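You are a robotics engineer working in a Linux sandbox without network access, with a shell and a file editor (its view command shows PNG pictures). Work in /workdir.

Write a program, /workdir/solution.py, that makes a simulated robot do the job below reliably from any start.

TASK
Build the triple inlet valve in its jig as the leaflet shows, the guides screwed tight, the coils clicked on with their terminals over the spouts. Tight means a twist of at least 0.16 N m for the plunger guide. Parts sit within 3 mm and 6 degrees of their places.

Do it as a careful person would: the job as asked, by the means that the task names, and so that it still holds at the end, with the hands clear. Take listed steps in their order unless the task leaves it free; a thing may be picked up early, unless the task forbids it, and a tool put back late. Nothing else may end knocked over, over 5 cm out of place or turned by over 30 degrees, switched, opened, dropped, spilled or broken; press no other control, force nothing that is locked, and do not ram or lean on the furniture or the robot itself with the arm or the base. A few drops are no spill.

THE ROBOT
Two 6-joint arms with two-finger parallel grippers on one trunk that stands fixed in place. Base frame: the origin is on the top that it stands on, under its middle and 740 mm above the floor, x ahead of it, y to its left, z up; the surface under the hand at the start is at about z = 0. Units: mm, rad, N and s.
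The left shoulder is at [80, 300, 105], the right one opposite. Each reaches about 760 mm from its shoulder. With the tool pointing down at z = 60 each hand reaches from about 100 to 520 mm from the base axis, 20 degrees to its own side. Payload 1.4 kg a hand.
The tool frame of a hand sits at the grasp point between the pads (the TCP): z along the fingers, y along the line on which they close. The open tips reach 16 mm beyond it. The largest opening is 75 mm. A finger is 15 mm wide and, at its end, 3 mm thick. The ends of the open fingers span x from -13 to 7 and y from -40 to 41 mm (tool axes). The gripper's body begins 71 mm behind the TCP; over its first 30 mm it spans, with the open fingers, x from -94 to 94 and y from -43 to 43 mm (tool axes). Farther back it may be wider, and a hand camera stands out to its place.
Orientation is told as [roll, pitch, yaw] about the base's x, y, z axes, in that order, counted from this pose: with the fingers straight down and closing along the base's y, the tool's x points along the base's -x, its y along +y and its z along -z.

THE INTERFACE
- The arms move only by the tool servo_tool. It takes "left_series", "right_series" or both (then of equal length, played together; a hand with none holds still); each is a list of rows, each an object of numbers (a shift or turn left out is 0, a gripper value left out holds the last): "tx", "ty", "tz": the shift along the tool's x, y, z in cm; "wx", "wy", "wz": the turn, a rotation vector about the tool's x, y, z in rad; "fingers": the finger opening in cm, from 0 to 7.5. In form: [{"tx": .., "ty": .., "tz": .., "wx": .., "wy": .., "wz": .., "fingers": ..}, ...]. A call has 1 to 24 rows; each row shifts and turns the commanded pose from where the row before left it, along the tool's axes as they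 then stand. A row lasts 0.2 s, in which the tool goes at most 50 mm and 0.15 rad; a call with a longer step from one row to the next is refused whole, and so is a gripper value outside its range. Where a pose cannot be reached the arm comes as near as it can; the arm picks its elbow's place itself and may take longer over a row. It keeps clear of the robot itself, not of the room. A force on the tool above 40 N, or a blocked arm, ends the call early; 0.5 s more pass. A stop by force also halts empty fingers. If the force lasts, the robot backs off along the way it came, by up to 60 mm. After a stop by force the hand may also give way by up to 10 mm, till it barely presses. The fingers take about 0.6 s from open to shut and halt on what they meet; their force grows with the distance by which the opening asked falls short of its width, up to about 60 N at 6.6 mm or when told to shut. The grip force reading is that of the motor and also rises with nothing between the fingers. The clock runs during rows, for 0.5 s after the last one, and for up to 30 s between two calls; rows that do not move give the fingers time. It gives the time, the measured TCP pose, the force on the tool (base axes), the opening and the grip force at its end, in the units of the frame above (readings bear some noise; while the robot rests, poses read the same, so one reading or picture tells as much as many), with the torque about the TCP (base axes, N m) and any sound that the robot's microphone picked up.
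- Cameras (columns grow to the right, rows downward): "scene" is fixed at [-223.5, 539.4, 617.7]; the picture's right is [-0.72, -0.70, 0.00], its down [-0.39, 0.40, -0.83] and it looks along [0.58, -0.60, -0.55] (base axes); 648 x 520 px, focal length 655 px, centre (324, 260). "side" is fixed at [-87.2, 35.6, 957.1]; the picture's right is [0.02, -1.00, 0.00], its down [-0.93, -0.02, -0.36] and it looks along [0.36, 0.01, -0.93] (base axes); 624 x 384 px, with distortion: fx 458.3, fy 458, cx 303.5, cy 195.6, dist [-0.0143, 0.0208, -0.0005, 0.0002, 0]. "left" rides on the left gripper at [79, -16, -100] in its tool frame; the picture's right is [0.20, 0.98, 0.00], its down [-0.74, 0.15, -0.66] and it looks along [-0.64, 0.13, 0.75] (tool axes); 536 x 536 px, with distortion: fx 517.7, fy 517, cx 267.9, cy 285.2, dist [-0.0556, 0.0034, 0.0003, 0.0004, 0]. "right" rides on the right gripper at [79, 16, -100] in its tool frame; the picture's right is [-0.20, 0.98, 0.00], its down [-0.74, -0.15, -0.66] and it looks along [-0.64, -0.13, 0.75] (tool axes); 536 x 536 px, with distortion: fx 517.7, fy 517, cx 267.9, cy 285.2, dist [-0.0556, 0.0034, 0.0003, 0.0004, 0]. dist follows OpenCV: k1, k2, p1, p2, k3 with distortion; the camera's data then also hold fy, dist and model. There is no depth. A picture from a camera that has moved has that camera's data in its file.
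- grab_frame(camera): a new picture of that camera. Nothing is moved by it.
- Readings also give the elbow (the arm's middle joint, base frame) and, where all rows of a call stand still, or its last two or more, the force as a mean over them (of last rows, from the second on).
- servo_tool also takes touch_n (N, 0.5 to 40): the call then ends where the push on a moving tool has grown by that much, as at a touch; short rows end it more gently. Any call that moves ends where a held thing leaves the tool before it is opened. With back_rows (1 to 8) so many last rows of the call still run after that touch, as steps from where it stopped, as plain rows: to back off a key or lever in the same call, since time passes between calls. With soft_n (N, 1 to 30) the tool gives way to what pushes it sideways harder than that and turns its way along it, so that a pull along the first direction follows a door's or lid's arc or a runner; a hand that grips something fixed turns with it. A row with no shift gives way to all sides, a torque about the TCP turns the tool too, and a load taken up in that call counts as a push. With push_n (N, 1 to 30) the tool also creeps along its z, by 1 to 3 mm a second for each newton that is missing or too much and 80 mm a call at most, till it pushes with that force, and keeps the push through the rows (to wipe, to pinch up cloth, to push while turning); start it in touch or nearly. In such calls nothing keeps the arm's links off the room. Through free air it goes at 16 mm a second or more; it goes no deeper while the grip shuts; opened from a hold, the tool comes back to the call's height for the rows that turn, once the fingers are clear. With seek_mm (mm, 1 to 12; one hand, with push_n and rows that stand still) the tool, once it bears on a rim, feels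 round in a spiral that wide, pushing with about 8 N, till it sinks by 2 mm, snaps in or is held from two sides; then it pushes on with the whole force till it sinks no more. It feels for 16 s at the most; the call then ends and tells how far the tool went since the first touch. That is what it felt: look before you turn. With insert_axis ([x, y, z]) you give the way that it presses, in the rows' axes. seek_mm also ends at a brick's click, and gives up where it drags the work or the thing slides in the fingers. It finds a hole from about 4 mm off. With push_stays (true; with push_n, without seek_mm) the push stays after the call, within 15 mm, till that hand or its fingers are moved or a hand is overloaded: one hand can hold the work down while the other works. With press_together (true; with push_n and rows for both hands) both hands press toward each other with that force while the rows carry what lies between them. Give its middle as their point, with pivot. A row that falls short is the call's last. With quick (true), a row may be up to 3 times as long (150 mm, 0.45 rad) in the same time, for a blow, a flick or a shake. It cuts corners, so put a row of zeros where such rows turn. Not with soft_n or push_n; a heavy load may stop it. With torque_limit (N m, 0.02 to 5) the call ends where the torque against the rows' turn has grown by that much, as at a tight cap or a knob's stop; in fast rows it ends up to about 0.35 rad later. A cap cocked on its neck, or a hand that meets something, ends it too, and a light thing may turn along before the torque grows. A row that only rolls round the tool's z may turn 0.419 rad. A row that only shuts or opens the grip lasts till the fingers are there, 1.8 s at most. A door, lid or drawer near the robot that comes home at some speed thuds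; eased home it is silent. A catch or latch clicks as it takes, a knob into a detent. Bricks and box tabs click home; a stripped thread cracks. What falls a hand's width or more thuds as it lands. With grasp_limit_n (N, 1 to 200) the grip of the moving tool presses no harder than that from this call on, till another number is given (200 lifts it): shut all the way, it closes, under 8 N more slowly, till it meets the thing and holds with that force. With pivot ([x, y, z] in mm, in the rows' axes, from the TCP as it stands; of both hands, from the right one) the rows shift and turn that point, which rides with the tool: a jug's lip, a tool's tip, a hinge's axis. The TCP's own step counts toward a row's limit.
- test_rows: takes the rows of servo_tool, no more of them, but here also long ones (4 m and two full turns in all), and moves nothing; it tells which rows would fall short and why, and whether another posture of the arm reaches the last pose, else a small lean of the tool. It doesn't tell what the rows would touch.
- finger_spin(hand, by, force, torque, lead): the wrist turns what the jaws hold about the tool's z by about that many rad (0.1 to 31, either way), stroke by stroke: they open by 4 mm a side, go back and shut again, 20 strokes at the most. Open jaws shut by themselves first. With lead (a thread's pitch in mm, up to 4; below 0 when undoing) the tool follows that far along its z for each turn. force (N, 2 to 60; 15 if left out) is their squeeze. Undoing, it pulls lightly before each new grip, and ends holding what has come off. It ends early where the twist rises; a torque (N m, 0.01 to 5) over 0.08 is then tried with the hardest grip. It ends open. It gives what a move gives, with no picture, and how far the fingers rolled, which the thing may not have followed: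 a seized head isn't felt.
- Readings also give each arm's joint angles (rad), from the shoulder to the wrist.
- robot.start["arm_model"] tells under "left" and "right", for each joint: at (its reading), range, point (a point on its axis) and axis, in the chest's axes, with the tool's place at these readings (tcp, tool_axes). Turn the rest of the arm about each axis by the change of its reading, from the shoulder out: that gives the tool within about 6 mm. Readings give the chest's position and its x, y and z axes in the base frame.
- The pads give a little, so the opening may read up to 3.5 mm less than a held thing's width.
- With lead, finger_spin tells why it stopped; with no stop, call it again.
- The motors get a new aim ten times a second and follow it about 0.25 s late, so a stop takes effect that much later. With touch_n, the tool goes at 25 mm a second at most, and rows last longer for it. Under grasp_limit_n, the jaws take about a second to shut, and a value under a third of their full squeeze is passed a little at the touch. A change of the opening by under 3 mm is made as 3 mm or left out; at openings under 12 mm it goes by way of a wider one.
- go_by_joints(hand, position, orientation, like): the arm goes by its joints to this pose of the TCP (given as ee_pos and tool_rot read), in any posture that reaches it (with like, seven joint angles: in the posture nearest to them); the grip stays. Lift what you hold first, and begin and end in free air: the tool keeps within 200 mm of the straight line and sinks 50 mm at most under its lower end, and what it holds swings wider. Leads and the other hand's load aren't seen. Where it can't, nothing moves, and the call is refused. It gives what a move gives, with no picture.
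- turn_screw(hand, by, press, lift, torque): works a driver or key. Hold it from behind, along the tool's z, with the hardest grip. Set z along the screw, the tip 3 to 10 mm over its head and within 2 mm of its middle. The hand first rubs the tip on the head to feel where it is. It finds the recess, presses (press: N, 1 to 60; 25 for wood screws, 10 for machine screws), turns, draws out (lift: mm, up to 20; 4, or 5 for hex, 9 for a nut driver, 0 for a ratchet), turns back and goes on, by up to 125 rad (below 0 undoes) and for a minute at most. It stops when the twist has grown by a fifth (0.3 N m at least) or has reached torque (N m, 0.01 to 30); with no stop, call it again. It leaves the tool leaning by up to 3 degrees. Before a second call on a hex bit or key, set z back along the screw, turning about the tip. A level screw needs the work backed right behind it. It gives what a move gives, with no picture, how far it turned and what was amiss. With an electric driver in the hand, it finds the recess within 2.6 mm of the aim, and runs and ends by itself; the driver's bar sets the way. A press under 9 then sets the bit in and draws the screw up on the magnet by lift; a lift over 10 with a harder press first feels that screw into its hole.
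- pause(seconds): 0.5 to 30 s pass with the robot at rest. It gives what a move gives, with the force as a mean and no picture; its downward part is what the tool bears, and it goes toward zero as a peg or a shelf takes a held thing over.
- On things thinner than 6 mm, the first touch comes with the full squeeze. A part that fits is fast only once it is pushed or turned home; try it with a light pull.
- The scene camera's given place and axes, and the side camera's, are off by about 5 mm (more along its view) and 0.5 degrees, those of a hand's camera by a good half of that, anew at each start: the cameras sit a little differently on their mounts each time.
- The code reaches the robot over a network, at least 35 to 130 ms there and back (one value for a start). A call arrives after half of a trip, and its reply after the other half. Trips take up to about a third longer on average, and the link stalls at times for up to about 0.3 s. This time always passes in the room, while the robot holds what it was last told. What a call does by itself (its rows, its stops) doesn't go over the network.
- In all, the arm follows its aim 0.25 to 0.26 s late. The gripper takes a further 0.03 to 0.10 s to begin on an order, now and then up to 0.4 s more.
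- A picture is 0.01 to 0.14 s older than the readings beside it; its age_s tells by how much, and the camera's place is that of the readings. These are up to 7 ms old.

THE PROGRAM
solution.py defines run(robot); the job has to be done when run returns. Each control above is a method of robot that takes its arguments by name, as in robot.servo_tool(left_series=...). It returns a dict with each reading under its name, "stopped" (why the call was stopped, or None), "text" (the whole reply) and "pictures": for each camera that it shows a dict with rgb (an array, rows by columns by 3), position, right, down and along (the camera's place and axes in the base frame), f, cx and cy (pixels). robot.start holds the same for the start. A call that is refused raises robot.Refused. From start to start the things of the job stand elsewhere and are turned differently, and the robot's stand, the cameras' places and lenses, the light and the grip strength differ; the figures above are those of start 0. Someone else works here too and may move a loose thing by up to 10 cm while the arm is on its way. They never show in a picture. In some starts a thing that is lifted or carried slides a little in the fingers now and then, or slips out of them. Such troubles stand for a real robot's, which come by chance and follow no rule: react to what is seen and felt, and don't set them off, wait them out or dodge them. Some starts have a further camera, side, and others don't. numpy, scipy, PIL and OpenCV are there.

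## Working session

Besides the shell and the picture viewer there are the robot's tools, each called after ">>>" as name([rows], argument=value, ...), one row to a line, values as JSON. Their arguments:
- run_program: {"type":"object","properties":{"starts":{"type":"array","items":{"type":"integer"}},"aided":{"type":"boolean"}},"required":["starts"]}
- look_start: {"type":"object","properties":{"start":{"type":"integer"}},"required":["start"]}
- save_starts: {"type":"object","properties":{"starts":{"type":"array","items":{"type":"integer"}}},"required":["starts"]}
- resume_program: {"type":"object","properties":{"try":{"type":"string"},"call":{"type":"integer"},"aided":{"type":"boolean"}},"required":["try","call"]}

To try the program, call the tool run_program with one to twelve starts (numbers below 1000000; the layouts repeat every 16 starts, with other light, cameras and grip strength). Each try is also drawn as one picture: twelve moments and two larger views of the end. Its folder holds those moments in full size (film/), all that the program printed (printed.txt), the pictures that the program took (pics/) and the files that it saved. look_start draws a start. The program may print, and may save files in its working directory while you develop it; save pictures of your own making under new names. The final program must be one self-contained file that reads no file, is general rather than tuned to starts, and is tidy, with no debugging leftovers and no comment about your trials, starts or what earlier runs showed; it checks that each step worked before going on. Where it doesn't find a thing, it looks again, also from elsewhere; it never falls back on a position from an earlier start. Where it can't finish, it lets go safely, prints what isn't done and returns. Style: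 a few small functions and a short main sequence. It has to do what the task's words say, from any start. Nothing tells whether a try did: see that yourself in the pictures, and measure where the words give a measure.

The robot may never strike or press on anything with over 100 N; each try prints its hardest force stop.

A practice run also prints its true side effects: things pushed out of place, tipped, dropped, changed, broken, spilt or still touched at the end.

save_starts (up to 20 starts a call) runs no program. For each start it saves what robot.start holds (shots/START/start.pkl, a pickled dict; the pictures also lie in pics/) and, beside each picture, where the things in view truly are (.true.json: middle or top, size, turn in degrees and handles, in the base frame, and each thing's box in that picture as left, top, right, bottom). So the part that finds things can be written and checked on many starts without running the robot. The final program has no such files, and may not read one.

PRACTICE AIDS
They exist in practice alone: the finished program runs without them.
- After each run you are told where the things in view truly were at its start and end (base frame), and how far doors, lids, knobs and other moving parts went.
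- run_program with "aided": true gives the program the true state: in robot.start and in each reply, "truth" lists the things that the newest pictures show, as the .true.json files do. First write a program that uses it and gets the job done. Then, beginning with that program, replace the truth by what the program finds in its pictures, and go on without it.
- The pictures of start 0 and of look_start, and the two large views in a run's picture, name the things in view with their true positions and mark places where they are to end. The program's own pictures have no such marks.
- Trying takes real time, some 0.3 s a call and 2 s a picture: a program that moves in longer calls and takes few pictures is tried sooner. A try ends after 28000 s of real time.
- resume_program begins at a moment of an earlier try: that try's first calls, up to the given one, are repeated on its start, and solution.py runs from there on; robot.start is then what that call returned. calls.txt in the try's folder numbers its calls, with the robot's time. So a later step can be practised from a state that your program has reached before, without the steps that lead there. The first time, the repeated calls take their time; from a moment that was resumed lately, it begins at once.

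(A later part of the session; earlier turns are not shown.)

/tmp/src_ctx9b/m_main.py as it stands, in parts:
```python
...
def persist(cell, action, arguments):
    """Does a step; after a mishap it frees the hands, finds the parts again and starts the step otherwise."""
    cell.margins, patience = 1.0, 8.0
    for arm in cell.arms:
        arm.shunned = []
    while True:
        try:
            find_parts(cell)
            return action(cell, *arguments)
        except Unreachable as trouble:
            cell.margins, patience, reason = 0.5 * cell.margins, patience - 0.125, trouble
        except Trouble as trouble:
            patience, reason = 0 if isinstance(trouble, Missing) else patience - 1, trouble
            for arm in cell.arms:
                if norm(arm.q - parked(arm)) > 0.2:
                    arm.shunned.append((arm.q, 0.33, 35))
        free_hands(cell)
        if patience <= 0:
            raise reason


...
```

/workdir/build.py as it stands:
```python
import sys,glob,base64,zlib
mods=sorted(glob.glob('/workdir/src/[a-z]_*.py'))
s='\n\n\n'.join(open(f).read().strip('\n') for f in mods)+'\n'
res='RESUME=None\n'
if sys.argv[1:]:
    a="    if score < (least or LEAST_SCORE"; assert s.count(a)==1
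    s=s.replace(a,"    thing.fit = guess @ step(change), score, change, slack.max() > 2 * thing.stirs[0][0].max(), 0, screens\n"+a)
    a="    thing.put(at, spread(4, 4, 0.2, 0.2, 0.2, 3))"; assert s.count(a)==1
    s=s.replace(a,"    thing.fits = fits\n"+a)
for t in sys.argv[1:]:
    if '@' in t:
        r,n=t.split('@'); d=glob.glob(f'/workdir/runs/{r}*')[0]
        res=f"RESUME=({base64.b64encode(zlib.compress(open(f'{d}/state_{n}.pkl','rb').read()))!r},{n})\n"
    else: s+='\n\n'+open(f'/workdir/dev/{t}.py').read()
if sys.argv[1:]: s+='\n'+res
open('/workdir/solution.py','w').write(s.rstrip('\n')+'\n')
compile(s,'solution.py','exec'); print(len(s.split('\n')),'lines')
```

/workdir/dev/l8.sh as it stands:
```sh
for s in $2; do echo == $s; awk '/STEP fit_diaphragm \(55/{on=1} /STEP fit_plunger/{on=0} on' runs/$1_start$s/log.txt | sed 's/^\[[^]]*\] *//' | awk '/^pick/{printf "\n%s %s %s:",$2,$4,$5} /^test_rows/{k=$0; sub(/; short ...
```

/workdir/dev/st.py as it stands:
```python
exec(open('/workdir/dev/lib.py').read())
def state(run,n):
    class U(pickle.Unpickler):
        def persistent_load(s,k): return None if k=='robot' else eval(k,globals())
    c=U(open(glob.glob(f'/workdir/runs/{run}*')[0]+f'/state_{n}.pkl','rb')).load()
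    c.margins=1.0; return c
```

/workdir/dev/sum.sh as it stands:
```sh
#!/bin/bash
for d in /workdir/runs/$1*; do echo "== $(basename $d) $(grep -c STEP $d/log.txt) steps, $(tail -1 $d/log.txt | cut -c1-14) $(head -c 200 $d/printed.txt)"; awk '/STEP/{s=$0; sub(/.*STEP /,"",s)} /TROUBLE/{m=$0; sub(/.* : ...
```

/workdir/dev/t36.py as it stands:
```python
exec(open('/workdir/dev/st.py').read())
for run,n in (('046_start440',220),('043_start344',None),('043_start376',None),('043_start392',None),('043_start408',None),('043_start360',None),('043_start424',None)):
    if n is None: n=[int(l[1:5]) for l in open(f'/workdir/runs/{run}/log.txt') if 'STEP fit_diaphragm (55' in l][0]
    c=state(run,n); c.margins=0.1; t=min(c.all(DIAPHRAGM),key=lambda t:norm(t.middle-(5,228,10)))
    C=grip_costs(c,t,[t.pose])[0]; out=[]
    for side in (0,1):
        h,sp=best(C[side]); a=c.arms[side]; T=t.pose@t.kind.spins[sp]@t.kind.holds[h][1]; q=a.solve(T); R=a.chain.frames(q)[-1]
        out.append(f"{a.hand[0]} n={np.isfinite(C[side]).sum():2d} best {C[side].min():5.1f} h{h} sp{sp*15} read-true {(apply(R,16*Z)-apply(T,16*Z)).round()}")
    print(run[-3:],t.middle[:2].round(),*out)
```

```bash
cd /workdir; echo "LYING_GUIDE=GUIDE.rests[1]" >> dev/st.py; sed -i 's/^def state/LYING_GUIDE=GUIDE.rests[1]\ndef state/' dev/st.py; python3 dev/t36.py; cat src/d_parts.py | sed -n 1,144p
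```

```text
440 [  4. 231.] l n=30 best  10.9 h12 sp180 read-true [ 6. -3.  5.] r n= 6 best  12.7 h8 sp75 read-true [-1.  9. 17.]
344 [  3. 231.] l n=32 best  10.4 h12 sp180 read-true [ 7. -4.  5.] r n= 5 best  14.9 h8 sp75 read-true [ 1.  9. 17.]
376 [  2. 228.] l n=36 best   8.7 h7 sp180 read-true [ 6. -1.  5.] r n= 6 best  10.2 h8 sp75 read-true [-1. 12. 17.]
392 [  3. 231.] l n=31 best   9.9 h12 sp180 read-true [ 7. -3.  5.] r n= 5 best  10.7 h8 sp75 read-true [-1.  8. 16.]
408 [  5. 230.] l n=26 best  11.0 h12 sp180 read-true [ 5. -1.  5.] r n= 4 best  13.3 h8 sp75 read-true [-2. 11. 17.]
360 [  4. 231.] l n=18 best  18.9 h13 sp195 read-true [ 7. -1.  5.] r n= 4 best  14.0 h8 sp75 read-true [-1. 10. 17.]
424 [  3. 231.] l n=25 best  15.0 h7 sp180 read-true [ 7. -3.  5.] r n= 5 best  10.9 h8 sp75 read-true [-1.  9. 16.]
# ---------------------------------------------------------------- the things of the job

PITCH = 55.0
ALONG_X = turn(Y * 90 * DEG)
ALONG_Y = turn(X * -90 * DEG)


def jig_model():
    """The plate with its label, cradles, screws and pin; the spouts are to point along -x."""
    parts = model(box((-49.6, 49.6), (-99.4, 99.4), (0, 8)), box((-48, -36), (-50, 50), (7, 8.05)))
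    for s in (1, -1):
        bar = [(75.8, 8), (87.8, 8), (87.8, 20), (78.3, 20), (75.8, 17.4)]
        parts += model(Block([(x, s * y, z) for x in (-28.8, 28.8) for y, z in bar]))
        for t in (1, -1):
            cheek = [(16.8, 8), (28.8, 8), (28.8, 20), (19.3, 20), (16.8, 17.4)]
            parts += model(Block([(t * x, s * y, z) for y in (66.8, 75.8) for x, z in cheek]))
            parts += placed(shift(t * 41, s * 91), model(rod(4.05, 7, 8.2, [2])))
    return parts + placed(shift(-24, -27.5), model(rod(4.95, 8, 19.7)))


def rack_model():
    parts = model(box((-62.4, 62.4), (-17.8, 17.8), (0, 15.8)))
    return parts + [(rod(4, 15, 15.85, [2]), shift(x)) for x in (-40, 0, 40)]


def body_model():
    cup = model(Lathe([(0, 10.5), (14.9, 10.5), (14.9, 24.8), (14.4, 24.9), (14.4, 32.5), (13.2, 33), (11.86, 33),
                       (11.86, 26), (0, 26)], [2, 6]))
    spout = model(Lathe([(0, 14), (5.35, 14), (5.35, 31.5), (6.2, 31.5), (4.85, 39.1), (0, 39.1)], [3, 4]))
    parts = model(box((-15.8, 15.8), (-75, 75), (0, 10.5)))
    for y in (-PITCH, 0, PITCH):
        parts += placed(shift(0, y), cup) + placed(shift(0, y, 7) @ inv(ALONG_X), spout)
    parts += placed(shift(0, 27.5, 13.3) @ ALONG_X, model(rod(12.5, 9.5, 35.7, [2]), rod(9, 35, 35.8, [2])))
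    return parts + placed(shift(0, 0, 13.2) @ ALONG_Y, model(rod(9, -PITCH, PITCH, [])))


def diaphragm_model():
    return model(Lathe([(0, 1.6), (11.1, 1.6), (11.1, 3.3), (9.1, 3.3), (9.1, 4.45), (6, 4.45), (6, 18.8), (4.75, 19.2),
                        (3.4, 18.3), (3.4, 10), (0, 10)], [1, 2, 4, 5, 6, 7]))


def plunger_model():
    """The lower end has a black band."""
    return model(Lathe([(0, 0), (2.3, 0), (3.15, 0.9), (3.15, 4.1), (3.15, 29.1), (2.3, 30.1), (0, 30.1)],
                       [2, 3, 4, 5]))


def guide_model():
    return model(Lathe([(0, 25), (7.5, 25), (7.5, 9.1), (16, 9.1), (16, 0), (17.9, 0), (18.5, 13.7), (10.25, 13.7),
                        (10.25, 24.1), (6, 24.1), (6, 49.4), (4.4, 51.1), (0, 51.1)], [2, 4, 5, 6, 7, 8, 10, 11]))


def coil_model():
    """The terminals point along -x."""
    parts = model(*(box((-12.4, 12.4), (-14.4, 14.4), zs) for zs in ((0, 0.6), (23.1, 23.6))),
                  rod(6.4, 23, 23.65, [2]), rod(13.1, 0.6, 23.1, [1]), box((-18.9, -10), (-7.8, 7.8), (9.3, 20.4)))
    for s in (1, -1):
        parts += model(box((-8.45, 8.45), (s * 13.4, s * 14.4), (0.6, 23.1)),
                       box((-27.1, -18.9), (s * 3.6, s * 4.4), (11.8, 17.5)))
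    return parts


def leaflet_model():
    return model(Block([(x, y, z) for y in (-210, 210) for x, z in ((-96, 0), (96, 0), (0, 265))]))


FINGER = [(7.3, 0, 16), (7.3, 2.85, 16), (-4.65, 0, 16), (-4.65, 2.85, 16),
          (7.55, 0.8, -10.9), (7.55, 7.4, -10.9), (-28.3, 0.8, -10.9), (-28.3, 3, -10.9),
          (8, 3, -48), (7.9, 22.4, -48), (-58.8, 2.85, -48), (-58.8, 10, -48),
          (8, 3, -68), (8, 30, -68), (-94, 3, -68), (-94, 12, -68)]
FINGERS = {side: model(*(Block(np.array(FINGER[i:i + 8]) * (1, side, 1), lines) for i, lines in
                         ((0, [(0, 1), (0, 2), (1, 5), (2, 6)]), (4, [(1, 5), (2, 6)]), (8, [])))) for side in (1, -1)}


def fingers_model(opening):
    return [part for side in (1, -1) for part in placed(shift(0, side * opening / 2), FINGERS[side])]


Grip = collections.namedtuple("Grip", "width squeeze holds bother margin")


def grips(width, squeeze, tips, middle, yaws, leans, bother=0.0):
    """Tool poses that hold the point `middle` of a part, with the lowest fingertip at the height `tips`."""
    holds = []
    for yaw, lean in itertools.product(np.radians(yaws), np.radians(leans)):
        beyond = (middle[2] - tips - 6 * abs(np.sin(lean))) / np.cos(lean)
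        holds.append(shift(*middle) @ turn(Z * yaw) @ DOWN @ turn(Y * lean) @ shift(-0.5, 0, beyond - 16))
    return Grip(width, squeeze, np.array(holds), bother, min(2.5, tips - 2))


def planes_round(corners):
    return np.unique(ConvexHull(corners).equations.round(3), axis=0)


def outside(planes, points):
    return (points @ planes[:, :3].T + planes[:, 3]).max(-1)


class Kind:
    """What is known of a sort of thing: its shape, and the grips that suit it, the usual one first."""

    def __init__(self, name, parts, *grips, is_round=False):
        self.name, self.parts, self.grips, self.is_round = name, parts, grips, is_round
        self.holds = [(grip, hold) for grip in grips for hold in grip.holds]
        self.upright, self.lie, self.rests = self, np.eye(4), [self]
        self.spins = turns(Z, np.radians(np.arange(0, 360, 15 if is_round else 360)))
        pieces = [apply(at, solid.corners) for solid, at in parts]
        corners = np.vstack(pieces)
        self.corners, self.planes = corners[ConvexHull(corners).vertices], planes_round(corners)
        self.skin = np.vstack([self.corners, *(along_line(a, b, 20)[0] for a, b in
                                               itertools.combinations(pieces[0], 2) if norm(a - b) > 100)])
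        self.pieces = [planes_round(piece) for piece in pieces]
        self.middle = (corners.min(0) + corners.max(0)) / 2
        self.size, self.height = norm(corners - self.middle).max(), corners[:, 2].max()

    def lying(self, tilt, along, height, *grips, spin=0):
        """Adds a way of lying: tipped toward x, with the point `along` its axis at this height over the origin."""
        lie = shift(z=height) @ turn(Y * tilt * DEG) @ turn(Z * spin * DEG) @ shift(z=-along)
        kind = Kind(self.name, placed(lie, self.parts), *grips)
        kind.upright, kind.lie = self, lie
        self.rests.append(kind)
        return kind


LEANS = (0, 10, -10, 20, -20, 30, -30, 40, -40)
JIG = Kind("jig", jig_model())
RACK = Kind("rack", rack_model())
LEAFLET = Kind("leaflet", leaflet_model())
BODY = Kind("valve body", body_model(), grips(29, 35, 24.5, 30 * Z, range(0, 360, 30), LEANS))
DIAPHRAGM = Kind("diaphragm", diaphragm_model(), grips(12, 3, 10.5, 15.5 * Z, [0], (*LEANS, 45, -45)),
                 grips(12, 3, 8, (4, 0, 13), [0], (30, 36, 42), 3), is_round=True)
PLUNGER = Kind("plunger", plunger_model(), grips(6, 20, 17, 24 * Z, [0], LEANS), is_round=True)
GUIDE = Kind("plunger guide", guide_model(), grips(20.5, 35, 16.5, 21.5 * Z, [0], LEANS), is_round=True)
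COIL = Kind("coil", coil_model(), grips(28.8, 55, 8, 16 * Z, (0, 180), (*LEANS, 25, -25)),
            grips(40, 10, 9, (-7, 0, 15), (90, 270), LEANS, 8))
STEEP = (*LEANS, 35, -35, 44, -44)
LYING_PLUNGER = PLUNGER.lying(90, 16, 3.15, grips(6, 20, 0.4, 3.15 * Z, (0, 180), (*STEEP, 48, -48)))
GUIDE.lying(109, 7, 20, grips(37, 25, 12, 20 * Z, (0, 180), STEEP),
            grips(12, 25, 5, (30, 0, 10), [0], (0, 10, 20, 30, 40), 8))
DIAPHRAGM.lying(108, 11, 8.1, grips(12, 3, 3, 8.1 * Z, (0, 180), STEEP))
COIL.lying(90, 12, 13.1, grips(28.8, 40, 5, 13 * Z, (0, 180), STEEP))
COIL.lying(90, 12, 14.4, grips(40, 10, 6, (0, -7, 14.4), (0, 180), STEEP), spin=90)
COIL.lying(90, 12, 14.4, grips(40, 10, 6, (0, 7, 14.4), (0, 180), STEEP), spin=-90)
```

```bash
cd /workdir; bash dev/l8.sh 046 "440" 60 110; cat src/e_chain.py
```

```text
== 440

left 4. 231.: 24b 24b 24b 24b 24b 24b
left 4. 231.: 24b ok 24b 24b 24b ok 24b 24b ok 24b ok 24b 24b ok 20b ok 24b ok 19b
right 4. 231.: 17b 17b ok 17b 23o 17b 17b 17b 17b 17b 17b 19b 10o 19b
left 4. 231.: 17b ok 17b ok 16b ok 19b 18b ok 19b ok 19b 19b ok 17b ok 16b ok 16b ok 17b
left 4. 231.: 15b ok 16b 16b ok 16b ok 16b ok 16b 16b 18b ok 16b 16b ok 16b 16b
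right 4. 231.: 13o 10o ok 15o 14o 13o 22b 22b 16o 22b 15o 22b ok 14o
left 4. 231.: 19b 19b 19b 19b ok 19b ok 17b 17b 18b 16b ok 19b 19b 19b
right 4. 231.: 23b 22b ok 21b 22b 8o 24o 22b ok 23b 12o 22b ok 22b 22b 23b
left 4. 231.: 15b ok 16b ok 16b 16b 16b ok 16b ok 16b 16b ok 16b 16b 15b ok 16b
left 4. 231.: 19b ok 18b ok 18b ok 18b ok 16b 18b ok 18b 17b 16b ok 10b 16b 17b
left 4. 231.: 16b ok 16b ok 18b ok 18b ok 18b ok 18b ok 18b ok 18b 6b 18b 16b 16b 18b
right 4. 231.: 17b 17b 16b ok 17b 17b 17b 13o 17b ok 17b ok 17b ok 17b 24o 16o
left 4. 231.: 15b ok 16b ok 16b ok 18b 18b ok 18b 18b ok 12b 16b 16b 16b 16b
right 4. 231.: 9o ok 8o 22o 11o 9o ok 8o 8o 23o 12o 22b ok 22b 12o 22b 12o
left 4. 231.: 16b 7b 23b 16b ok 18b 18b 18b 18b 18b 18b ok 18b 16b 16b
left 4. 231.: ok ok ok SEE 2b ok G SEE 1b ok OOR ok
right 4. 231.: ok ok ok 17b 17b 17b 17b ok 17b 17b 17b 18b ok 17b 17b 17b 18b
right 4. 231.: 23b 23b 8o 24o 14o 23b ok 23b ok 23b ok 12o 23b ok 12o 13o 11o
left 4. 231.: 16b ok 18b ok 18b ok 18b
left 4. 231.: 16b ok 18b ok 18b ok 18b ok 18b ok 16b ok 16b 18b 16b ok 16b 18b 16b
right 4. 231.: 19b 20b 17b 17b 21b 24o 20b 20b ok 18b 21b 21b ok 8o 24o 20b
left 4. 231.: 18b ok 11b ok 16b ok 18b ok 18b ok 16b ok 16b 18b 18b 18b ok 18b ok 16b
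left 4. 231.: 16b ok 16b 16b 10b 9b 18b 16b 16b ok 18b
left 4. 231.: 18b ok 9b ok 8b ok 18b ok 17b ok 17b ok 19b ok 16b ok 18b 18b ok 16b 17b
left 4. 231.: 16b ok 16b 16b 16b ok 14b ok 18b 15b 16b 16b ok 16b 16b 16b
left 4. 231.: 17b ok 16b ok 16b ok 18b 16b ok 16b 18b ok 16b 16b 18b 18b ok
left 4. 231.: 22b ok 12b 23b ok 23b ok 23b ok 22b ok 22b ok 22b 22b 22b 23b 23b
right 4. 231.: 23b ok 23b 23b ok 14o 22b 16o 15o 23b 14o 23b 15o 15o
left 4. 231.: 17b ok 17b ok 17b ok 17b ok 17b ok 16b ok 12b ok 18b ok 19b ok ok ok ok 11b ok OOR ok
right 4. 231.: ok ok ok ok 22b 23b 23b ok 23b ok 22b ok 23b ok 11o ok 23b ok 22b ok 22b 11o ok 22b
left 4. 231.: 16b 16b ok 16b ok 16b ok 16b ok 16b ok 16b 16b 18b ok 16b 16b ok 16b
right 4. 231.: 16b 17b 17b 8o 24o 17b 17b 17b 20b 12o 19b 17b 17b
left 4. 231.: 22b 22b 22b 22b 22b ok 21b 21b 22b 21b ok 21b 21b 21b
left 4. 231.: 18b ok 16b 9b 18b 18b
right 4. 231.: 8o 22o 21b 22o 11o 11o 7o 10o ok 11o 15o 19b 19b 13o 20b
right 4. 231.: 22b 22o 23b 22o 11o 9o 12o 22b 23b ok 14o 14o 13o 22b ok 15o
left 4. 231.: 17b ok 16b 17b 16b 19b ok 19b 20b ok 17b 10b ok 19b 19b ok
left 4. 231.: 24b ok 11b 24b 10b 6b ok 24b ok 24b 6b ok 24b ok 24b 24b ok 24b
left 4. 231.: 10b 16b 7b ok 18b 16b 18b 18b
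right 4. 231.: 23b 15o 22b 12o 21b ok 22b 8o 23o 11o 12o 22b 12o 15o
left 4. 231.: 17b ok 18b ok 20b ok 17b ok 17b ok 20b ok 19b ok 19b ok 19b 17b ok 17b 18b
left 4. 231.: 16b ok 15b ok 16b 16b 15b ok 16b 6b 24b 17b 12b 16b 16b 16b
left 4. 231.: 16b ok 16b ok 18b 18b 16b 16b 16b 18b 18b 16b ok 16b 16b
right 4. 231.: 11o 23b ok 23b 8o 23o 23b ok 12o 22b ok 19b 21b 15o 13o 16o
left 4. 231.: 16b ok 16b 18b 18b ok 19b ok 16b ok 16b 18b 18b ok 16b ok
left 4. 231.: 23b ok 23b ok 23b ok 23b ok 23b ok 23b ok 23b ok 23b ok 23b 23b ok 23b ok 23b
left 4. 231.: 10b 16b 18b ok 19b ok 17b 19b 19b 17b ok
left 4. 231.: ok ok ok SEE 2b ok G SEE ok ok ok 1b ok G CLOSE SEE ok ok ok ok ok ok ok ok 12: joint 4 at its e

# ---------------------------------------------------------------- arm geometry

class Chain:
    """An arm's links. Angles: swing, shoulder, elbow and wrist pitch (downward), wrist tilt, roll."""
    AXES = np.array([Z, Y, Y, Y, Z, X])

    def __init__(self, start, hand):
        told, used = start["arm_model"][hand], [0, 1, 3, 4, 5, 6]
        chest = pose(np.transpose(start["chest axes"]), start["chest position"])
        points, axes = apply(chest, told["point"])[used], np.array(told["axis"])[used] @ chest[:3, :3].T
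        tool = chest @ pose(Rotation.from_matrix(np.transpose(told["tool_axes"])).as_matrix(), told["tcp"])
        wrist = points[5] + axes[5] * (axes[5] @ (points[4] - points[5]))
        self.base = np.r_[points[0, :2], points[1, 2]]
        self.lengths = np.r_[0, norm(np.diff([self.base, *points[1:4], wrist], axis=0)), 0]
        self.tool = pose(np.c_[-Z, Y, X]) @ shift(*-apply(inv(tool), wrist))
        q = self.solve(tool)
        senses = np.sign(np.sum(self.joints(q)[1] * axes, 1))[:, None]
        self.low, self.high = np.sort(q[:, None] + senses * (told["range"] - np.c_[told["at"]])[used]).T

    def frames(self, q):
        """The frames of the six links and of the tool, for an array of postures."""
        found = [shift(*self.base)]
        for length, axis, angles in zip(self.lengths, self.AXES, np.moveaxis(q, -1, 0)):
            found.append(found[-1] @ shift(length) @ turns(axis, angles))
        return found[1:] + [found[-1] @ self.tool]

    def joints(self, q):
        """A point on each joint's axis, and its direction."""
        links = np.array(self.frames(q)[:6])
        return links[:, :3, 3], np.einsum("jab,jb->ja", links[:, :3, :3], self.AXES)

    def jacobian(self, q):
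        """The tool's step, in its own frame, for a turn of each joint."""
        tool, (points, axes) = self.frames(q)[-1], self.joints(q)
        return np.c_[np.cross(axes, tool[:3, 3] - points) @ tool[:3, :3], axes @ tool[:3, :3]].T

    def solve(self, tools):
        """The postures that give these tool poses; an elbow angle of 0 means out of reach."""
        flange = tools @ inv(self.tool)
        x, y, z = np.moveaxis(flange[..., :3, 3] - self.base, -1, 0)
        _, offset, upper, fore, hand, _ = self.lengths
        swing = np.arctan2(y, x)
        R = turns(Z, -swing) @ flange
        pitch = np.arctan2(-R[..., 2, 0], R[..., 0, 0])
        out, down = np.hypot(x, y) - offset - hand * np.cos(pitch), -z - hand * np.sin(pitch)
        elbow = np.arccos(np.clip((out ** 2 + down ** 2 - upper ** 2 - fore ** 2) / (2 * upper * fore), -1, 1))
        shoulder = np.arctan2(down, out) - np.arctan2(fore * np.sin(elbow), upper + fore * np.cos(elbow))
        return np.stack([swing, shoulder, elbow, pitch - shoulder - elbow, np.arcsin(R[..., 1, 0].clip(-1, 1)),
                         np.arctan2(-R[..., 1, 2], R[..., 1, 1])], -1)

    def leeway(self, q):
        """How far the postures are from the joints' limits, a straight elbow and a wrist over the base."""
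        _, offset, upper, fore, hand, _ = self.lengths
        out = offset + np.cos(np.cumsum(q[..., 1:4], -1)) @ (upper, fore, hand)
        return np.min([(q - self.low).min(-1), (self.high - q).min(-1), q[..., 2] / 2 - 0.15, out / 300 - 0.25], 0)
```

```bash
cd /workdir; sed -i 's/patience - 0.125, trouble/patience - 1 \/ 16, trouble/' src/m_main.py; grep -n "1 / 16" src/m_main.py; python3 build.py x_log x_full
```

```text
158:            cell.margins, patience, reason = 0.5 * cell.margins, patience - 1 / 16, trouble
2060 lines
```

>>> run_program(starts=[448,449,450,451,452,453,454,455,456,457,458,459])

```text
start 448: the program ran to its end; ended at 1649 s after 925 calls; force stops 0; side effects: none; picture: runs/047_start448/film.png
truly, at the start (base frame, mm): valve body middle [411.0, 148.0, 17.0], turned 88.0 degrees; diaphragm middle [306.0, 261.0, 10.0], turned 57.0 degrees; plunger middle [225.0, -215.0, 20.0], turned -90.0 degrees; diaphragm middle [341.0, 316.0, 10.0], turned 179.0 degrees; plunger middle [265.0, -215.0, 20.0], turned -90.0 degrees; diaphragm middle [85.0, -32.0, 10.0], turned 27.0 degrees; plunger middle [305.0, -215.0, 20.0], turned -90.0 degrees; plunger guide middle [2.0, -111.0, 14.0], turned 14.0 degrees; coil middle [375.0, -294.0, 12.0], turned 89.0 degrees; plunger guide middle [343.0, 16.0, 14.0], turned -43.0 degrees; coil middle [105.0, -134.0, 12.0], turned -143.0 degrees; plunger guide middle [148.0, -72.0, 14.0], turned -95.0 degrees; coil middle [253.0, -328.0, 12.0], turned 144.0 degrees; leaflet middle [601.0, -79.0, 133.0], turned -91.0 degrees
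truly, at the end (base frame, mm): valve body middle [254.0, -49.0, 25.0], turned -90.0 degrees; diaphragm middle [255.0, -49.0, 44.0], turned 92.0 degrees; diaphragm middle [254.0, -104.0, 44.0], turned 134.0 degrees; diaphragm middle [255.0, 6.0, 44.0], turned -3.0 degrees; plunger guide middle [255.0, -49.0, 60.0], turned -103.0 degrees; coil middle [248.0, -49.0, 71.0], turned -91.0 degrees; plunger guide middle [256.0, 6.0, 60.0], turned 178.0 degrees; coil middle [249.0, 6.0, 71.0], turned -91.0 degrees; plunger guide middle [255.0, -104.0, 60.0], turned -73.0 degrees; coil middle [248.0, -104.0, 71.0], turned -90.0 degrees

start 449: the program ran to its end; ended at 1721 s after 973 calls; force stops 1, the hardest at 40 N; side effects: none; picture: runs/047_start449/film.png
truly, at the start (base frame, mm): valve body middle [213.0, 341.0, 17.0], turned 176.0 degrees; diaphragm middle [160.0, 54.0, 10.0], turned 157.0 degrees; plunger middle [225.0, -115.0, 20.0], turned -90.0 degrees; diaphragm middle [161.0, 191.0, 10.0], turned 148.0 degrees; plunger middle [265.0, -115.0, 20.0], turned -90.0 degrees; diaphragm middle [346.0, 209.0, 10.0], turned 108.0 degrees; plunger middle [305.0, -115.0, 20.0], turned -90.0 degrees; plunger guide middle [253.0, -305.0, 14.0], turned 159.0 degrees; coil middle [424.0, -236.0, 12.0], turned 140.0 degrees; plunger guide middle [358.0, -185.0, 14.0], turned -86.0 degrees; coil middle [380.0, -74.0, 12.0], turned -40.0 degrees; plunger guide middle [409.0, 20.0, 14.0], turned 10.0 degrees; coil middle [58.0, -123.0, 12.0], turned 149.0 degrees; leaflet middle [569.0, 158.0, 133.0], turned -82.0 degrees
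truly, at the end (base frame, mm): valve body middle [254.0, 51.0, 25.0], turned -90.0 degrees; diaphragm middle [255.0, 105.0, 44.0], turned 168.0 degrees; diaphragm middle [255.0, 50.0, 44.0], turned 113.0 degrees; diaphragm middle [255.0, -5.0, 44.0], turned 64.0 degrees; plunger guide middle [255.0, -5.0, 60.0], turned 170.0 degrees; coil middle [248.0, 51.0, 71.0], turned -90.0 degrees; plunger guide middle [255.0, 105.0, 60.0], turned 175.0 degrees; coil middle [249.0, 106.0, 71.0], turned -90.0 degrees; plunger guide middle [255.0, 50.0, 60.0], turned -66.0 degrees; coil middle [248.0, -4.0, 71.0], turned -91.0 degrees

start 450: the program ran to its end; ended at 1921 s after 1140 calls; force stops 0; side effects: none; picture: runs/047_start450/film.png
truly, at the start (base frame, mm): valve body middle [423.0, 353.0, 17.0], turned -105.0 degrees; diaphragm middle [283.0, 233.0, 10.0], turned 108.0 degrees; plunger middle [225.0, -115.0, 20.0], turned -90.0 degrees; diaphragm middle [403.0, 176.0, 10.0], turned 159.0 degrees; plunger middle [265.0, -115.0, 20.0], turned -90.0 degrees; diaphragm middle [96.0, 35.0, 10.0], turned -30.0 degrees; plunger middle [305.0, -115.0, 20.0], turned -90.0 degrees; plunger guide middle [376.0, -94.0, 14.0], turned 155.0 degrees; coil middle [148.0, -60.0, 12.0], turned -132.0 degrees; plunger guide middle [182.0, 97.0, 14.0], turned 102.0 degrees; coil middle [36.0, -130.0, 12.0], turned -119.0 degrees; plunger guide middle [348.0, -340.0, 14.0], turned 142.0 degrees; coil middle [456.0, -48.0, 12.0], turned -155.0 degrees; leaflet middle [619.0, 65.0, 133.0], turned -91.0 degrees
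truly, at the end (base frame, mm): valve body middle [253.0, 50.0, 25.0], turned -90.0 degrees; diaphragm middle [254.0, -4.0, 44.0], turned 145.0 degrees; diaphragm middle [255.0, 50.0, 44.0], turned 148.0 degrees; diaphragm middle [255.0, 105.0, 44.0], turned 6.0 degrees; plunger guide middle [254.0, -5.0, 60.0], turned 29.0 degrees; coil middle [248.0, -5.0, 71.0], turned -90.0 degrees; plunger guide middle [254.0, 105.0, 60.0], turned 58.0 degrees; coil middle [248.0, 105.0, 71.0], turned -91.0 degrees; plunger guide middle [254.0, 50.0, 60.0], turned 59.0 degrees; coil middle [248.0, 50.0, 71.0], turned -90.0 degrees

start 451: the program ran to its end; ended at 1723 s after 941 calls; force stops 0; side effects: none; picture: runs/047_start451/film.png
truly, at the start (base frame, mm): valve body middle [213.0, 322.0, 17.0], turned -136.0 degrees; diaphragm middle [413.0, 40.0, 10.0], turned 57.0 degrees; diaphragm middle [429.0, -25.0, 10.0], turned 20.0 degrees; diaphragm middle [344.0, 202.0, 10.0], turned -14.0 degrees; plunger middle [355.0, -265.0, 20.0], turned -90.0 degrees; plunger guide middle [184.0, -193.0, 14.0], turned -146.0 degrees; coil middle [258.0, -346.0, 12.0], turned -125.0 degrees; plunger guide middle [210.0, 14.0, 14.0], turned -159.0 degrees; coil middle [476.0, -351.0, 12.0], turned -16.0 degrees; plunger guide middle [443.0, -500.0, 14.0], turned 111.0 degrees; coil middle [422.0, -102.0, 12.0], turned -100.0 degrees; leaflet middle [623.0, -166.0, 133.0], turned -86.0 degrees
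truly, at the end (base frame, mm): valve body middle [303.0, -100.0, 25.0], turned -91.0 degrees; diaphragm middle [211.0, -63.0, 10.0], turned -6.0 degrees; plunger middle [90.0, -16.0, 3.0], turned 172.0 degrees; diaphragm middle [304.0, -101.0, 44.0], turned -54.0 degrees; diaphragm middle [304.0, -156.0, 44.0], turned -119.0 degrees; plunger guide middle [305.0, -45.0, 60.0], turned 156.0 degrees; coil middle [298.0, -155.0, 71.0], turned -91.0 degrees; plunger guide middle [305.0, -100.0, 60.0], turned 158.0 degrees; coil middle [298.0, -100.0, 71.0], turned -91.0 degrees; plunger guide middle [304.0, -155.0, 60.0], turned -127.0 degrees; coil middle [299.0, -45.0, 71.0], turned -90.0 degrees

start 452: the program ran to its end; ended at 1572 s after 851 calls; force stops 0; side effects: none; picture: runs/047_start452/film.png
truly, at the start (base frame, mm): valve body middle [197.0, -95.0, 17.0], turned -167.0 degrees; diaphragm middle [82.0, -109.0, 10.0], turned -164.0 degrees; plunger middle [275.0, -365.0, 20.0], turned -90.0 degrees; diaphragm middle [310.0, 134.0, 10.0], turned 68.0 degrees; plunger middle [315.0, -365.0, 20.0], turned -90.0 degrees; diaphragm middle [413.0, -216.0, 10.0], turned -114.0 degrees; plunger middle [355.0, -365.0, 20.0], turned -90.0 degrees; plunger guide middle [447.0, -366.0, 14.0], turned 171.0 degrees; coil middle [279.0, -478.0, 12.0], turned 12.0 degrees; plunger guide middle [230.0, -205.0, 14.0], turned -48.0 degrees; coil middle [159.0, -319.0, 12.0], turned -66.0 degrees; plunger guide middle [45.0, -463.0, 14.0], turned -61.0 degrees; coil middle [396.0, -425.0, 12.0], turned -111.0 degrees; leaflet middle [612.0, -110.0, 133.0], turned -97.0 degrees
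truly, at the end (base frame, mm): valve body middle [304.0, -199.0, 25.0], turned -90.0 degrees; diaphragm middle [304.0, -254.0, 44.0], turned 134.0 degrees; diaphragm middle [305.0, -199.0, 44.0], turned 27.0 degrees; diaphragm middle [305.0, -144.0, 44.0], turned -96.0 degrees; plunger guide middle [305.0, -199.0, 60.0], turned -82.0 degrees; coil middle [298.0, -254.0, 71.0], turned -91.0 degrees; plunger guide middle [306.0, -144.0, 60.0], turned -62.0 degrees; coil middle [299.0, -144.0, 71.0], turned -90.0 degrees; plunger guide middle [305.0, -254.0, 60.0], turned -39.0 degrees; coil middle [299.0, -199.0, 71.0], turned -90.0 degrees

start 453: the program ran to its end; ended at 1536 s after 809 calls; force stops 0; side effects: none; picture: runs/047_start453/film.png
truly, at the start (base frame, mm): valve body middle [423.0, 234.0, 17.0], turned -145.0 degrees; diaphragm middle [140.0, 196.0, 10.0], turned 114.0 degrees; plunger middle [275.0, -115.0, 20.0], turned -90.0 degrees; diaphragm middle [266.0, 225.0, 10.0], turned 45.0 degrees; plunger middle [315.0, -115.0, 20.0], turned -90.0 degrees; diaphragm middle [368.0, 396.0, 10.0], turned -127.0 degrees; plunger middle [355.0, -115.0, 20.0], turned -90.0 degrees; plunger guide middle [345.0, -216.0, 14.0], turned -11.0 degrees; coil middle [130.0, 65.0, 12.0], turned -154.0 degrees; plunger guide middle [191.0, 41.0, 14.0], turned 87.0 degrees; coil middle [410.0, 30.0, 12.0], turned -83.0 degrees; plunger guide middle [460.0, -105.0, 14.0], turned -85.0 degrees; coil middle [132.0, -88.0, 12.0], turned 79.0 degrees; leaflet middle [632.0, 80.0, 133.0], turned -92.0 degrees
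truly, at the end (base frame, mm): valve body middle [303.0, 50.0, 25.0], turned -90.0 degrees; diaphragm middle [304.0, -4.0, 44.0], turned 79.0 degrees; diaphragm middle [304.0, 51.0, 44.0], turned 84.0 degrees; diaphragm middle [305.0, 105.0, 44.0], turned 176.0 degrees; plunger guide middle [305.0, 50.0, 60.0], turned -13.0 degrees; coil middle [298.0, 105.0, 71.0], turned -91.0 degrees; plunger guide middle [305.0, 105.0, 60.0], turned -141.0 degrees; coil middle [298.0, 50.0, 71.0], turned -90.0 degrees; plunger guide middle [304.0, -5.0, 60.0], turned -162.0 degrees; coil middle [298.0, -5.0, 71.0], turned -90.0 degrees

start 454: the program ran to its end; ended at 1634 s after 860 calls; force stops 0; side effects: none; picture: runs/047_start454/film.png
truly, at the start (base frame, mm): valve body middle [175.0, -53.0, 17.0], turned 170.0 degrees; diaphragm middle [403.0, 264.0, 10.0], turned -165.0 degrees; plunger middle [275.0, -165.0, 20.0], turned -90.0 degrees; diaphragm middle [360.0, 390.0, 10.0], turned 50.0 degrees; plunger middle [315.0, -165.0, 20.0], turned -90.0 degrees; diaphragm middle [353.0, 170.0, 10.0], turned -50.0 degrees; plunger middle [355.0, -165.0, 20.0], turned -90.0 degrees; plunger guide middle [343.0, -400.0, 14.0], turned 151.0 degrees; coil middle [139.0, -364.0, 12.0], turned -85.0 degrees; plunger guide middle [439.0, -24.0, 14.0], turned -63.0 degrees; coil middle [355.0, -292.0, 12.0], turned 99.0 degrees; plunger guide middle [466.0, -190.0, 14.0], turned -43.0 degrees; coil middle [322.0, -235.0, 12.0], turned 158.0 degrees; leaflet middle [641.0, -58.0, 133.0], turned -98.0 degrees
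truly, at the end (base frame, mm): valve body middle [303.0, 1.0, 25.0], turned -90.0 degrees; diaphragm middle [305.0, 0.0, 44.0], turned -129.0 degrees; diaphragm middle [305.0, 55.0, 44.0], turned 14.0 degrees; diaphragm middle [304.0, -55.0, 44.0], turned -89.0 degrees; plunger guide middle [304.0, -54.0, 60.0], turned 143.0 degrees; coil middle [298.0, 56.0, 71.0], turned -91.0 degrees; plunger guide middle [305.0, 56.0, 60.0], turned 167.0 degrees; coil middle [298.0, 1.0, 71.0], turned -90.0 degrees; plunger guide middle [304.0, 1.0, 60.0], turned -151.0 degrees; coil middle [298.0, -54.0, 71.0], turned -91.0 degrees

start 455: the program ran to its end; ended at 1577 s after 799 calls; force stops 0; side effects: none; picture: runs/047_start455/film.png
truly, at the start (base frame, mm): valve body middle [209.0, 179.0, 17.0], turned -105.0 degrees; diaphragm middle [493.0, 252.0, 10.0], turned -149.0 degrees; plunger middle [275.0, -215.0, 20.0], turned -90.0 degrees; diaphragm middle [447.0, 153.0, 10.0], turned 141.0 degrees; plunger middle [315.0, -215.0, 20.0], turned -90.0 degrees; diaphragm middle [341.0, 178.0, 10.0], turned -47.0 degrees; plunger middle [355.0, -215.0, 20.0], turned -90.0 degrees; plunger guide middle [132.0, -25.0, 14.0], turned 172.0 degrees; coil middle [377.0, -322.0, 12.0], turned 66.0 degrees; plunger guide middle [224.0, -336.0, 14.0], turned -132.0 degrees; coil middle [444.0, -324.0, 12.0], turned -1.0 degrees; plunger guide middle [177.0, -91.0, 14.0], turned 110.0 degrees; coil middle [464.0, -118.0, 12.0], turned -16.0 degrees; leaflet middle [635.0, -176.0, 133.0], turned -93.0 degrees
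truly, at the end (base frame, mm): valve body middle [303.0, -50.0, 25.0], turned -91.0 degrees; diaphragm middle [305.0, 5.0, 44.0], turned 157.0 degrees; plunger middle [305.0, 5.0, 59.0], turned -65.0 degrees; diaphragm middle [304.0, -105.0, 44.0], turned 97.0 degrees; diaphragm middle [305.0, -51.0, 44.0], turned -86.0 degrees; plunger guide middle [304.0, -105.0, 60.0], turned -45.0 degrees; coil middle [298.0, -105.0, 71.0], turned -91.0 degrees; plunger guide middle [305.0, -50.0, 60.0], turned -61.0 degrees; coil middle [299.0, 5.0, 71.0], turned -90.0 degrees; plunger guide middle [305.0, 5.0, 60.0], turned 65.0 degrees; coil middle [298.0, -50.0, 71.0], turned -91.0 degrees

start 456: the program ran to its end; ended at 1868 s after 1355 calls; force stops 0; side effects: none; picture: runs/047_start456/film.png
truly, at the start (base frame, mm): valve body middle [30.0, 473.0, 17.0], turned 152.0 degrees; diaphragm middle [316.0, 237.0, 10.0], turned 172.0 degrees; diaphragm middle [5.0, 228.0, 10.0], turned 106.0 degrees; diaphragm middle [302.0, 300.0, 10.0], turned 43.0 degrees; plunger guide middle [457.0, -153.0, 14.0], turned -46.0 degrees; coil middle [113.0, -3.0, 12.0], turned -141.0 degrees; plunger guide middle [370.0, -190.0, 14.0], turned -49.0 degrees; coil middle [321.0, -31.0, 12.0], turned -39.0 degrees; plunger guide middle [134.0, -115.0, 14.0], turned -140.0 degrees; coil middle [316.0, 150.0, 12.0], turned 24.0 degrees; leaflet middle [466.0, 283.0, 133.0], turned -91.0 degrees
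truly, at the end (base frame, mm): valve body middle [204.0, 200.0, 25.0], turned -90.0 degrees; diaphragm middle [205.0, 146.0, 44.0], turned -155.0 degrees; diaphragm middle [206.0, 201.0, 44.0], turned 77.0 degrees; plunger guide middle [205.0, 145.0, 60.0], turned 9.0 degrees; coil middle [198.0, 145.0, 71.0], turned -90.0 degrees; plunger guide middle [205.0, 255.0, 60.0], turned -23.0 degrees; coil middle [199.0, 255.0, 71.0], turned -90.0 degrees; plunger guide middle [205.0, 200.0, 60.0], turned -168.0 degrees; coil middle [198.0, 200.0, 71.0], turned -90.0 degrees; leaflet middle [466.0, 283.0, 133.0], turned -91.0 degrees

start 457: the program ran to its end; ended at 1575 s after 829 calls; force stops 0; side effects: none; picture: runs/047_start457/film.png
truly, at the start (base frame, mm): valve body middle [456.0, 186.0, 17.0], turned -20.0 degrees; diaphragm middle [199.0, 27.0, 10.0], turned -116.0 degrees; plunger middle [275.0, -165.0, 20.0], turned -90.0 degrees; diaphragm middle [383.0, -58.0, 10.0], turned 122.0 degrees; plunger middle [315.0, -165.0, 20.0], turned -90.0 degrees; diaphragm middle [418.0, 9.0, 10.0], turned -103.0 degrees; plunger middle [355.0, -165.0, 20.0], turned -90.0 degrees; plunger guide middle [262.0, -380.0, 14.0], turned -96.0 degrees; coil middle [76.0, -64.0, 12.0], turned -6.0 degrees; plunger guide middle [439.0, -102.0, 14.0], turned -127.0 degrees; coil middle [179.0, -197.0, 12.0], turned 88.0 degrees; plunger guide middle [377.0, -281.0, 14.0], turned 129.0 degrees; coil middle [465.0, -164.0, 12.0], turned 1.0 degrees; leaflet middle [646.0, -111.0, 133.0], turned -97.0 degrees
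truly, at the end (base frame, mm): valve body middle [303.0, 1.0, 25.0], turned -90.0 degrees; diaphragm middle [304.0, -54.0, 44.0], turned -129.0 degrees; diaphragm middle [305.0, 56.0, 44.0], turned 159.0 degrees; diaphragm middle [305.0, 0.0, 44.0], turned -112.0 degrees; plunger guide middle [305.0, 56.0, 60.0], turned -162.0 degrees; coil middle [299.0, 56.0, 71.0], turned -91.0 degrees; plunger guide middle [305.0, 1.0, 60.0], turned 148.0 degrees; coil middle [298.0, 1.0, 71.0], turned -90.0 degrees; plunger guide middle [304.0, -54.0, 60.0], turned 157.0 degrees; coil middle [298.0, -54.0, 71.0], turned -91.0 degrees

start 458: the program ran to its end; ended at 1528 s after 832 calls; force stops 0; side effects: none; picture: runs/047_start458/film.png
truly, at the start (base frame, mm): valve body middle [175.0, 102.0, 17.0], turned -165.0 degrees; diaphragm middle [176.0, -20.0, 10.0], turned 155.0 degrees; plunger middle [275.0, -265.0, 20.0], turned -90.0 degrees; diaphragm middle [227.0, 203.0, 10.0], turned -49.0 degrees; plunger middle [315.0, -265.0, 20.0], turned -90.0 degrees; diaphragm middle [365.0, 42.0, 10.0], turned 91.0 degrees; plunger middle [355.0, -265.0, 20.0], turned -90.0 degrees; plunger guide middle [441.0, -12.0, 14.0], turned 8.0 degrees; coil middle [397.0, -195.0, 12.0], turned 155.0 degrees; plunger guide middle [242.0, -143.0, 17.0], turned -48.0 degrees; coil middle [394.0, -361.0, 12.0], turned -23.0 degrees; plunger guide middle [177.0, -356.0, 14.0], turned 25.0 degrees; coil middle [251.0, -493.0, 12.0], turned -70.0 degrees; leaflet middle [661.0, -29.0, 133.0], turned -87.0 degrees
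truly, at the end (base frame, mm): valve body middle [303.0, -99.0, 25.0], turned -90.0 degrees; diaphragm middle [305.0, -99.0, 44.0], turned 116.0 degrees; diaphragm middle [305.0, -44.0, 44.0], turned -89.0 degrees; diaphragm middle [305.0, -154.0, 44.0], turned 77.0 degrees; plunger guide middle [305.0, -99.0, 60.0], turned 44.0 degrees; coil middle [298.0, -44.0, 71.0], turned -90.0 degrees; plunger guide middle [305.0, -44.0, 60.0], turned 132.0 degrees; coil middle [298.0, -99.0, 71.0], turned -90.0 degrees; plunger guide middle [305.0, -154.0, 60.0], turned -176.0 degrees; coil middle [298.0, -154.0, 71.0], turned -90.0 degrees

start 459: the program ran to its end; ended at 1499 s after 784 calls; force stops 0; side effects: none; picture: runs/047_start459/film.png
truly, at the start (base frame, mm): valve body middle [213.0, 186.0, 17.0], turned 142.0 degrees; diaphragm middle [249.0, 53.0, 10.0], turned 89.0 degrees; plunger middle [275.0, -265.0, 20.0], turned -90.0 degrees; diaphragm middle [192.0, 37.0, 10.0], turned -105.0 degrees; plunger middle [315.0, -265.0, 20.0], turned -90.0 degrees; diaphragm middle [374.0, 88.0, 10.0], turned 124.0 degrees; plunger middle [355.0, -265.0, 20.0], turned -90.0 degrees; plunger guide middle [253.0, -459.0, 14.0], turned 14.0 degrees; coil middle [424.0, -542.0, 12.0], turned 26.0 degrees; plunger guide middle [389.0, -58.0, 14.0], turned -171.0 degrees; coil middle [503.0, -325.0, 12.0], turned -110.0 degrees; plunger guide middle [449.0, -175.0, 14.0], turned -96.0 degrees; coil middle [342.0, -383.0, 12.0], turned -3.0 degrees; leaflet middle [642.0, 5.0, 133.0], turned -86.0 degrees
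truly, at the end (base frame, mm): valve body middle [304.0, -101.0, 25.0], turned -91.0 degrees; diaphragm middle [306.0, -45.0, 44.0], turned 93.0 degrees; diaphragm middle [305.0, -100.0, 44.0], turned -139.0 degrees; diaphragm middle [305.0, -155.0, 44.0], turned 107.0 degrees; plunger guide middle [305.0, -156.0, 60.0], turned -179.0 degrees; coil middle [298.0, -101.0, 71.0], turned -90.0 degrees; plunger guide middle [305.0, -101.0, 60.0], turned -67.0 degrees; coil middle [299.0, -46.0, 71.0], turned -90.0 degrees; plunger guide middle [306.0, -46.0, 60.0], turned -99.0 degrees; coil middle [298.0, -156.0, 71.0], turned -90.0 degrees
```

```bash
cd /workdir; dev/sum.sh 047 12 | cut -c1-170
```

```text
== 047_start448 16 steps, [ 925  2234s]  
== 047_start449 16 steps, [ 973  2434s]  
[ 142   366s] fit_diaphragm (-55.0,) >> servo_tool {'grasp_limit_n': 3} stopped in row 3 (left hand): the force on the tool passed its limit at 40 N (the readings are fro
[ 876  2197s] fit_coil (-55.0,) >> servo_tool {} None heard: snap | stops so far: 1, the hardest at 40 N
[ 930  2322s] fit_coil (0.0,) >> servo_tool {} None heard: snap | stops so far: 1, the hardest at 40 N
[ 967  2421s] fit_coil (55.0,) >> servo_tool {} None heard: snap | stops so far: 1, the hardest at 40 N
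== 047_start450 16 steps, [1140  2688s]  
[ 125   292s] fit_diaphragm (-55.0,) :: the diaphragm is not where it was
[ 649  1453s] fit_guide (0.0,) :: the plunger guide does not go into its place
== 047_start451 16 steps, [ 941  2304s]  
[ 387   766s] fit_guide (-55.0,) :: the plunger guide is not where it was
[ 757  1905s] screw_guide (55.0,) :: the hand could not go where it should
[ 778  1960s] screw_guide (55.0,) >> servo_tool {'torque_limit': 0.15} stopped in row 11 (right hand): the held thing left the tool; the commanded pose is now the measure
== 047_start452 16 steps, [ 851  2256s]  
[ 684  1923s] fit_coil (-55.0,) :: the coil is not where it was
[ 787  2128s] fit_coil (55.0,) :: there is no free way for the arm
== 047_start453 16 steps, [ 809  2106s]  
== 047_start454 16 steps, [ 860  2398s]  
== 047_start455 16 steps, [ 799  2224s]  
== 047_start456 16 steps, [1355  2470s]  
[ 220   430s] fit_diaphragm (55.0,) :: there is no free way for the arm
[ 242   448s] fit_diaphragm (55.0,) :: there is no free way for the arm
[ 272   477s] fit_diaphragm (55.0,) >> servo_tool {'grasp_limit_n': 3} None right hand out of reach, approached as far as the arm can: row 1 (row 1: the arm would meet th
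[ 274   479s] fit_diaphragm (55.0,) :: the fingers did not close on the diaphragm
[ 303   507s] fit_diaphragm (55.0,) :: there is no free way for the arm
[ 322   519s] fit_diaphragm (55.0,) :: there is no free way for the arm
[ 342   532s] fit_diaphragm (55.0,) :: there is no free way for the arm
[ 362   550s] fit_diaphragm (55.0,) :: there is no free way for the arm
[ 383   568s] fit_diaphragm (55.0,) :: there is no free way for the arm
[ 406   586s] fit_diaphragm (55.0,) :: there is no free way for the arm
[ 426   606s] fit_diaphragm (55.0,) :: there is no free way for the arm
[ 443   623s] fit_diaphragm (55.0,) :: there is no free way for the arm
== 047_start457 16 steps, [ 829  2072s]  
== 047_start458 16 steps, [ 832  2085s]  
[ 726  1853s] fit_coil (0.0,) :: the coil is not where it was
== 047_start459 16 steps, [ 784  2008s]  
```

```bash
cd /workdir; grep -n "STEP\|TROUBLE" runs/047_start451/log.txt | cut -c1-140
```

```text
26:[  61   133s] STEP fit_body ()
153:[ 137   302s] STEP fit_diaphragm (-55.0,)
211:[ 190   402s] STEP fit_diaphragm (0.0,)
269:[ 239   504s] STEP fit_diaphragm (55.0,)
321:[ 271   570s] STEP fit_plunger (-55.0,)
382:[ 301   621s] STEP fit_plunger (0.0,)
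437:[ 333   671s] STEP fit_plunger (55.0,)
492:[ 359   720s] STEP fit_guide (-55.0,)
529:[ 387   766s]    !! TROUBLE in reach_for : the plunger guide is not where it was
530:[ 387   766s]   !! TROUBLE in pick : the plunger guide is not where it was
531:[ 387   766s]  !! TROUBLE in fetch : the plunger guide is not where it was
698:[ 475   958s] STEP screw_guide (-55.0,)
776:[ 532  1194s] STEP fit_guide (0.0,)
839:[ 562  1264s] STEP screw_guide (0.0,)
917:[ 624  1512s] STEP fit_guide (55.0,)
1037:[ 704  1667s] STEP screw_guide (55.0,)
1105:[ 757  1905s]  !! TROUBLE in screw_on : the hand could not go where it should
1177:[ 816  2048s] STEP fit_coil (-55.0,)
1248:[ 866  2149s] STEP fit_coil (0.0,)
1308:[ 902  2224s] STEP fit_coil (55.0,)
```

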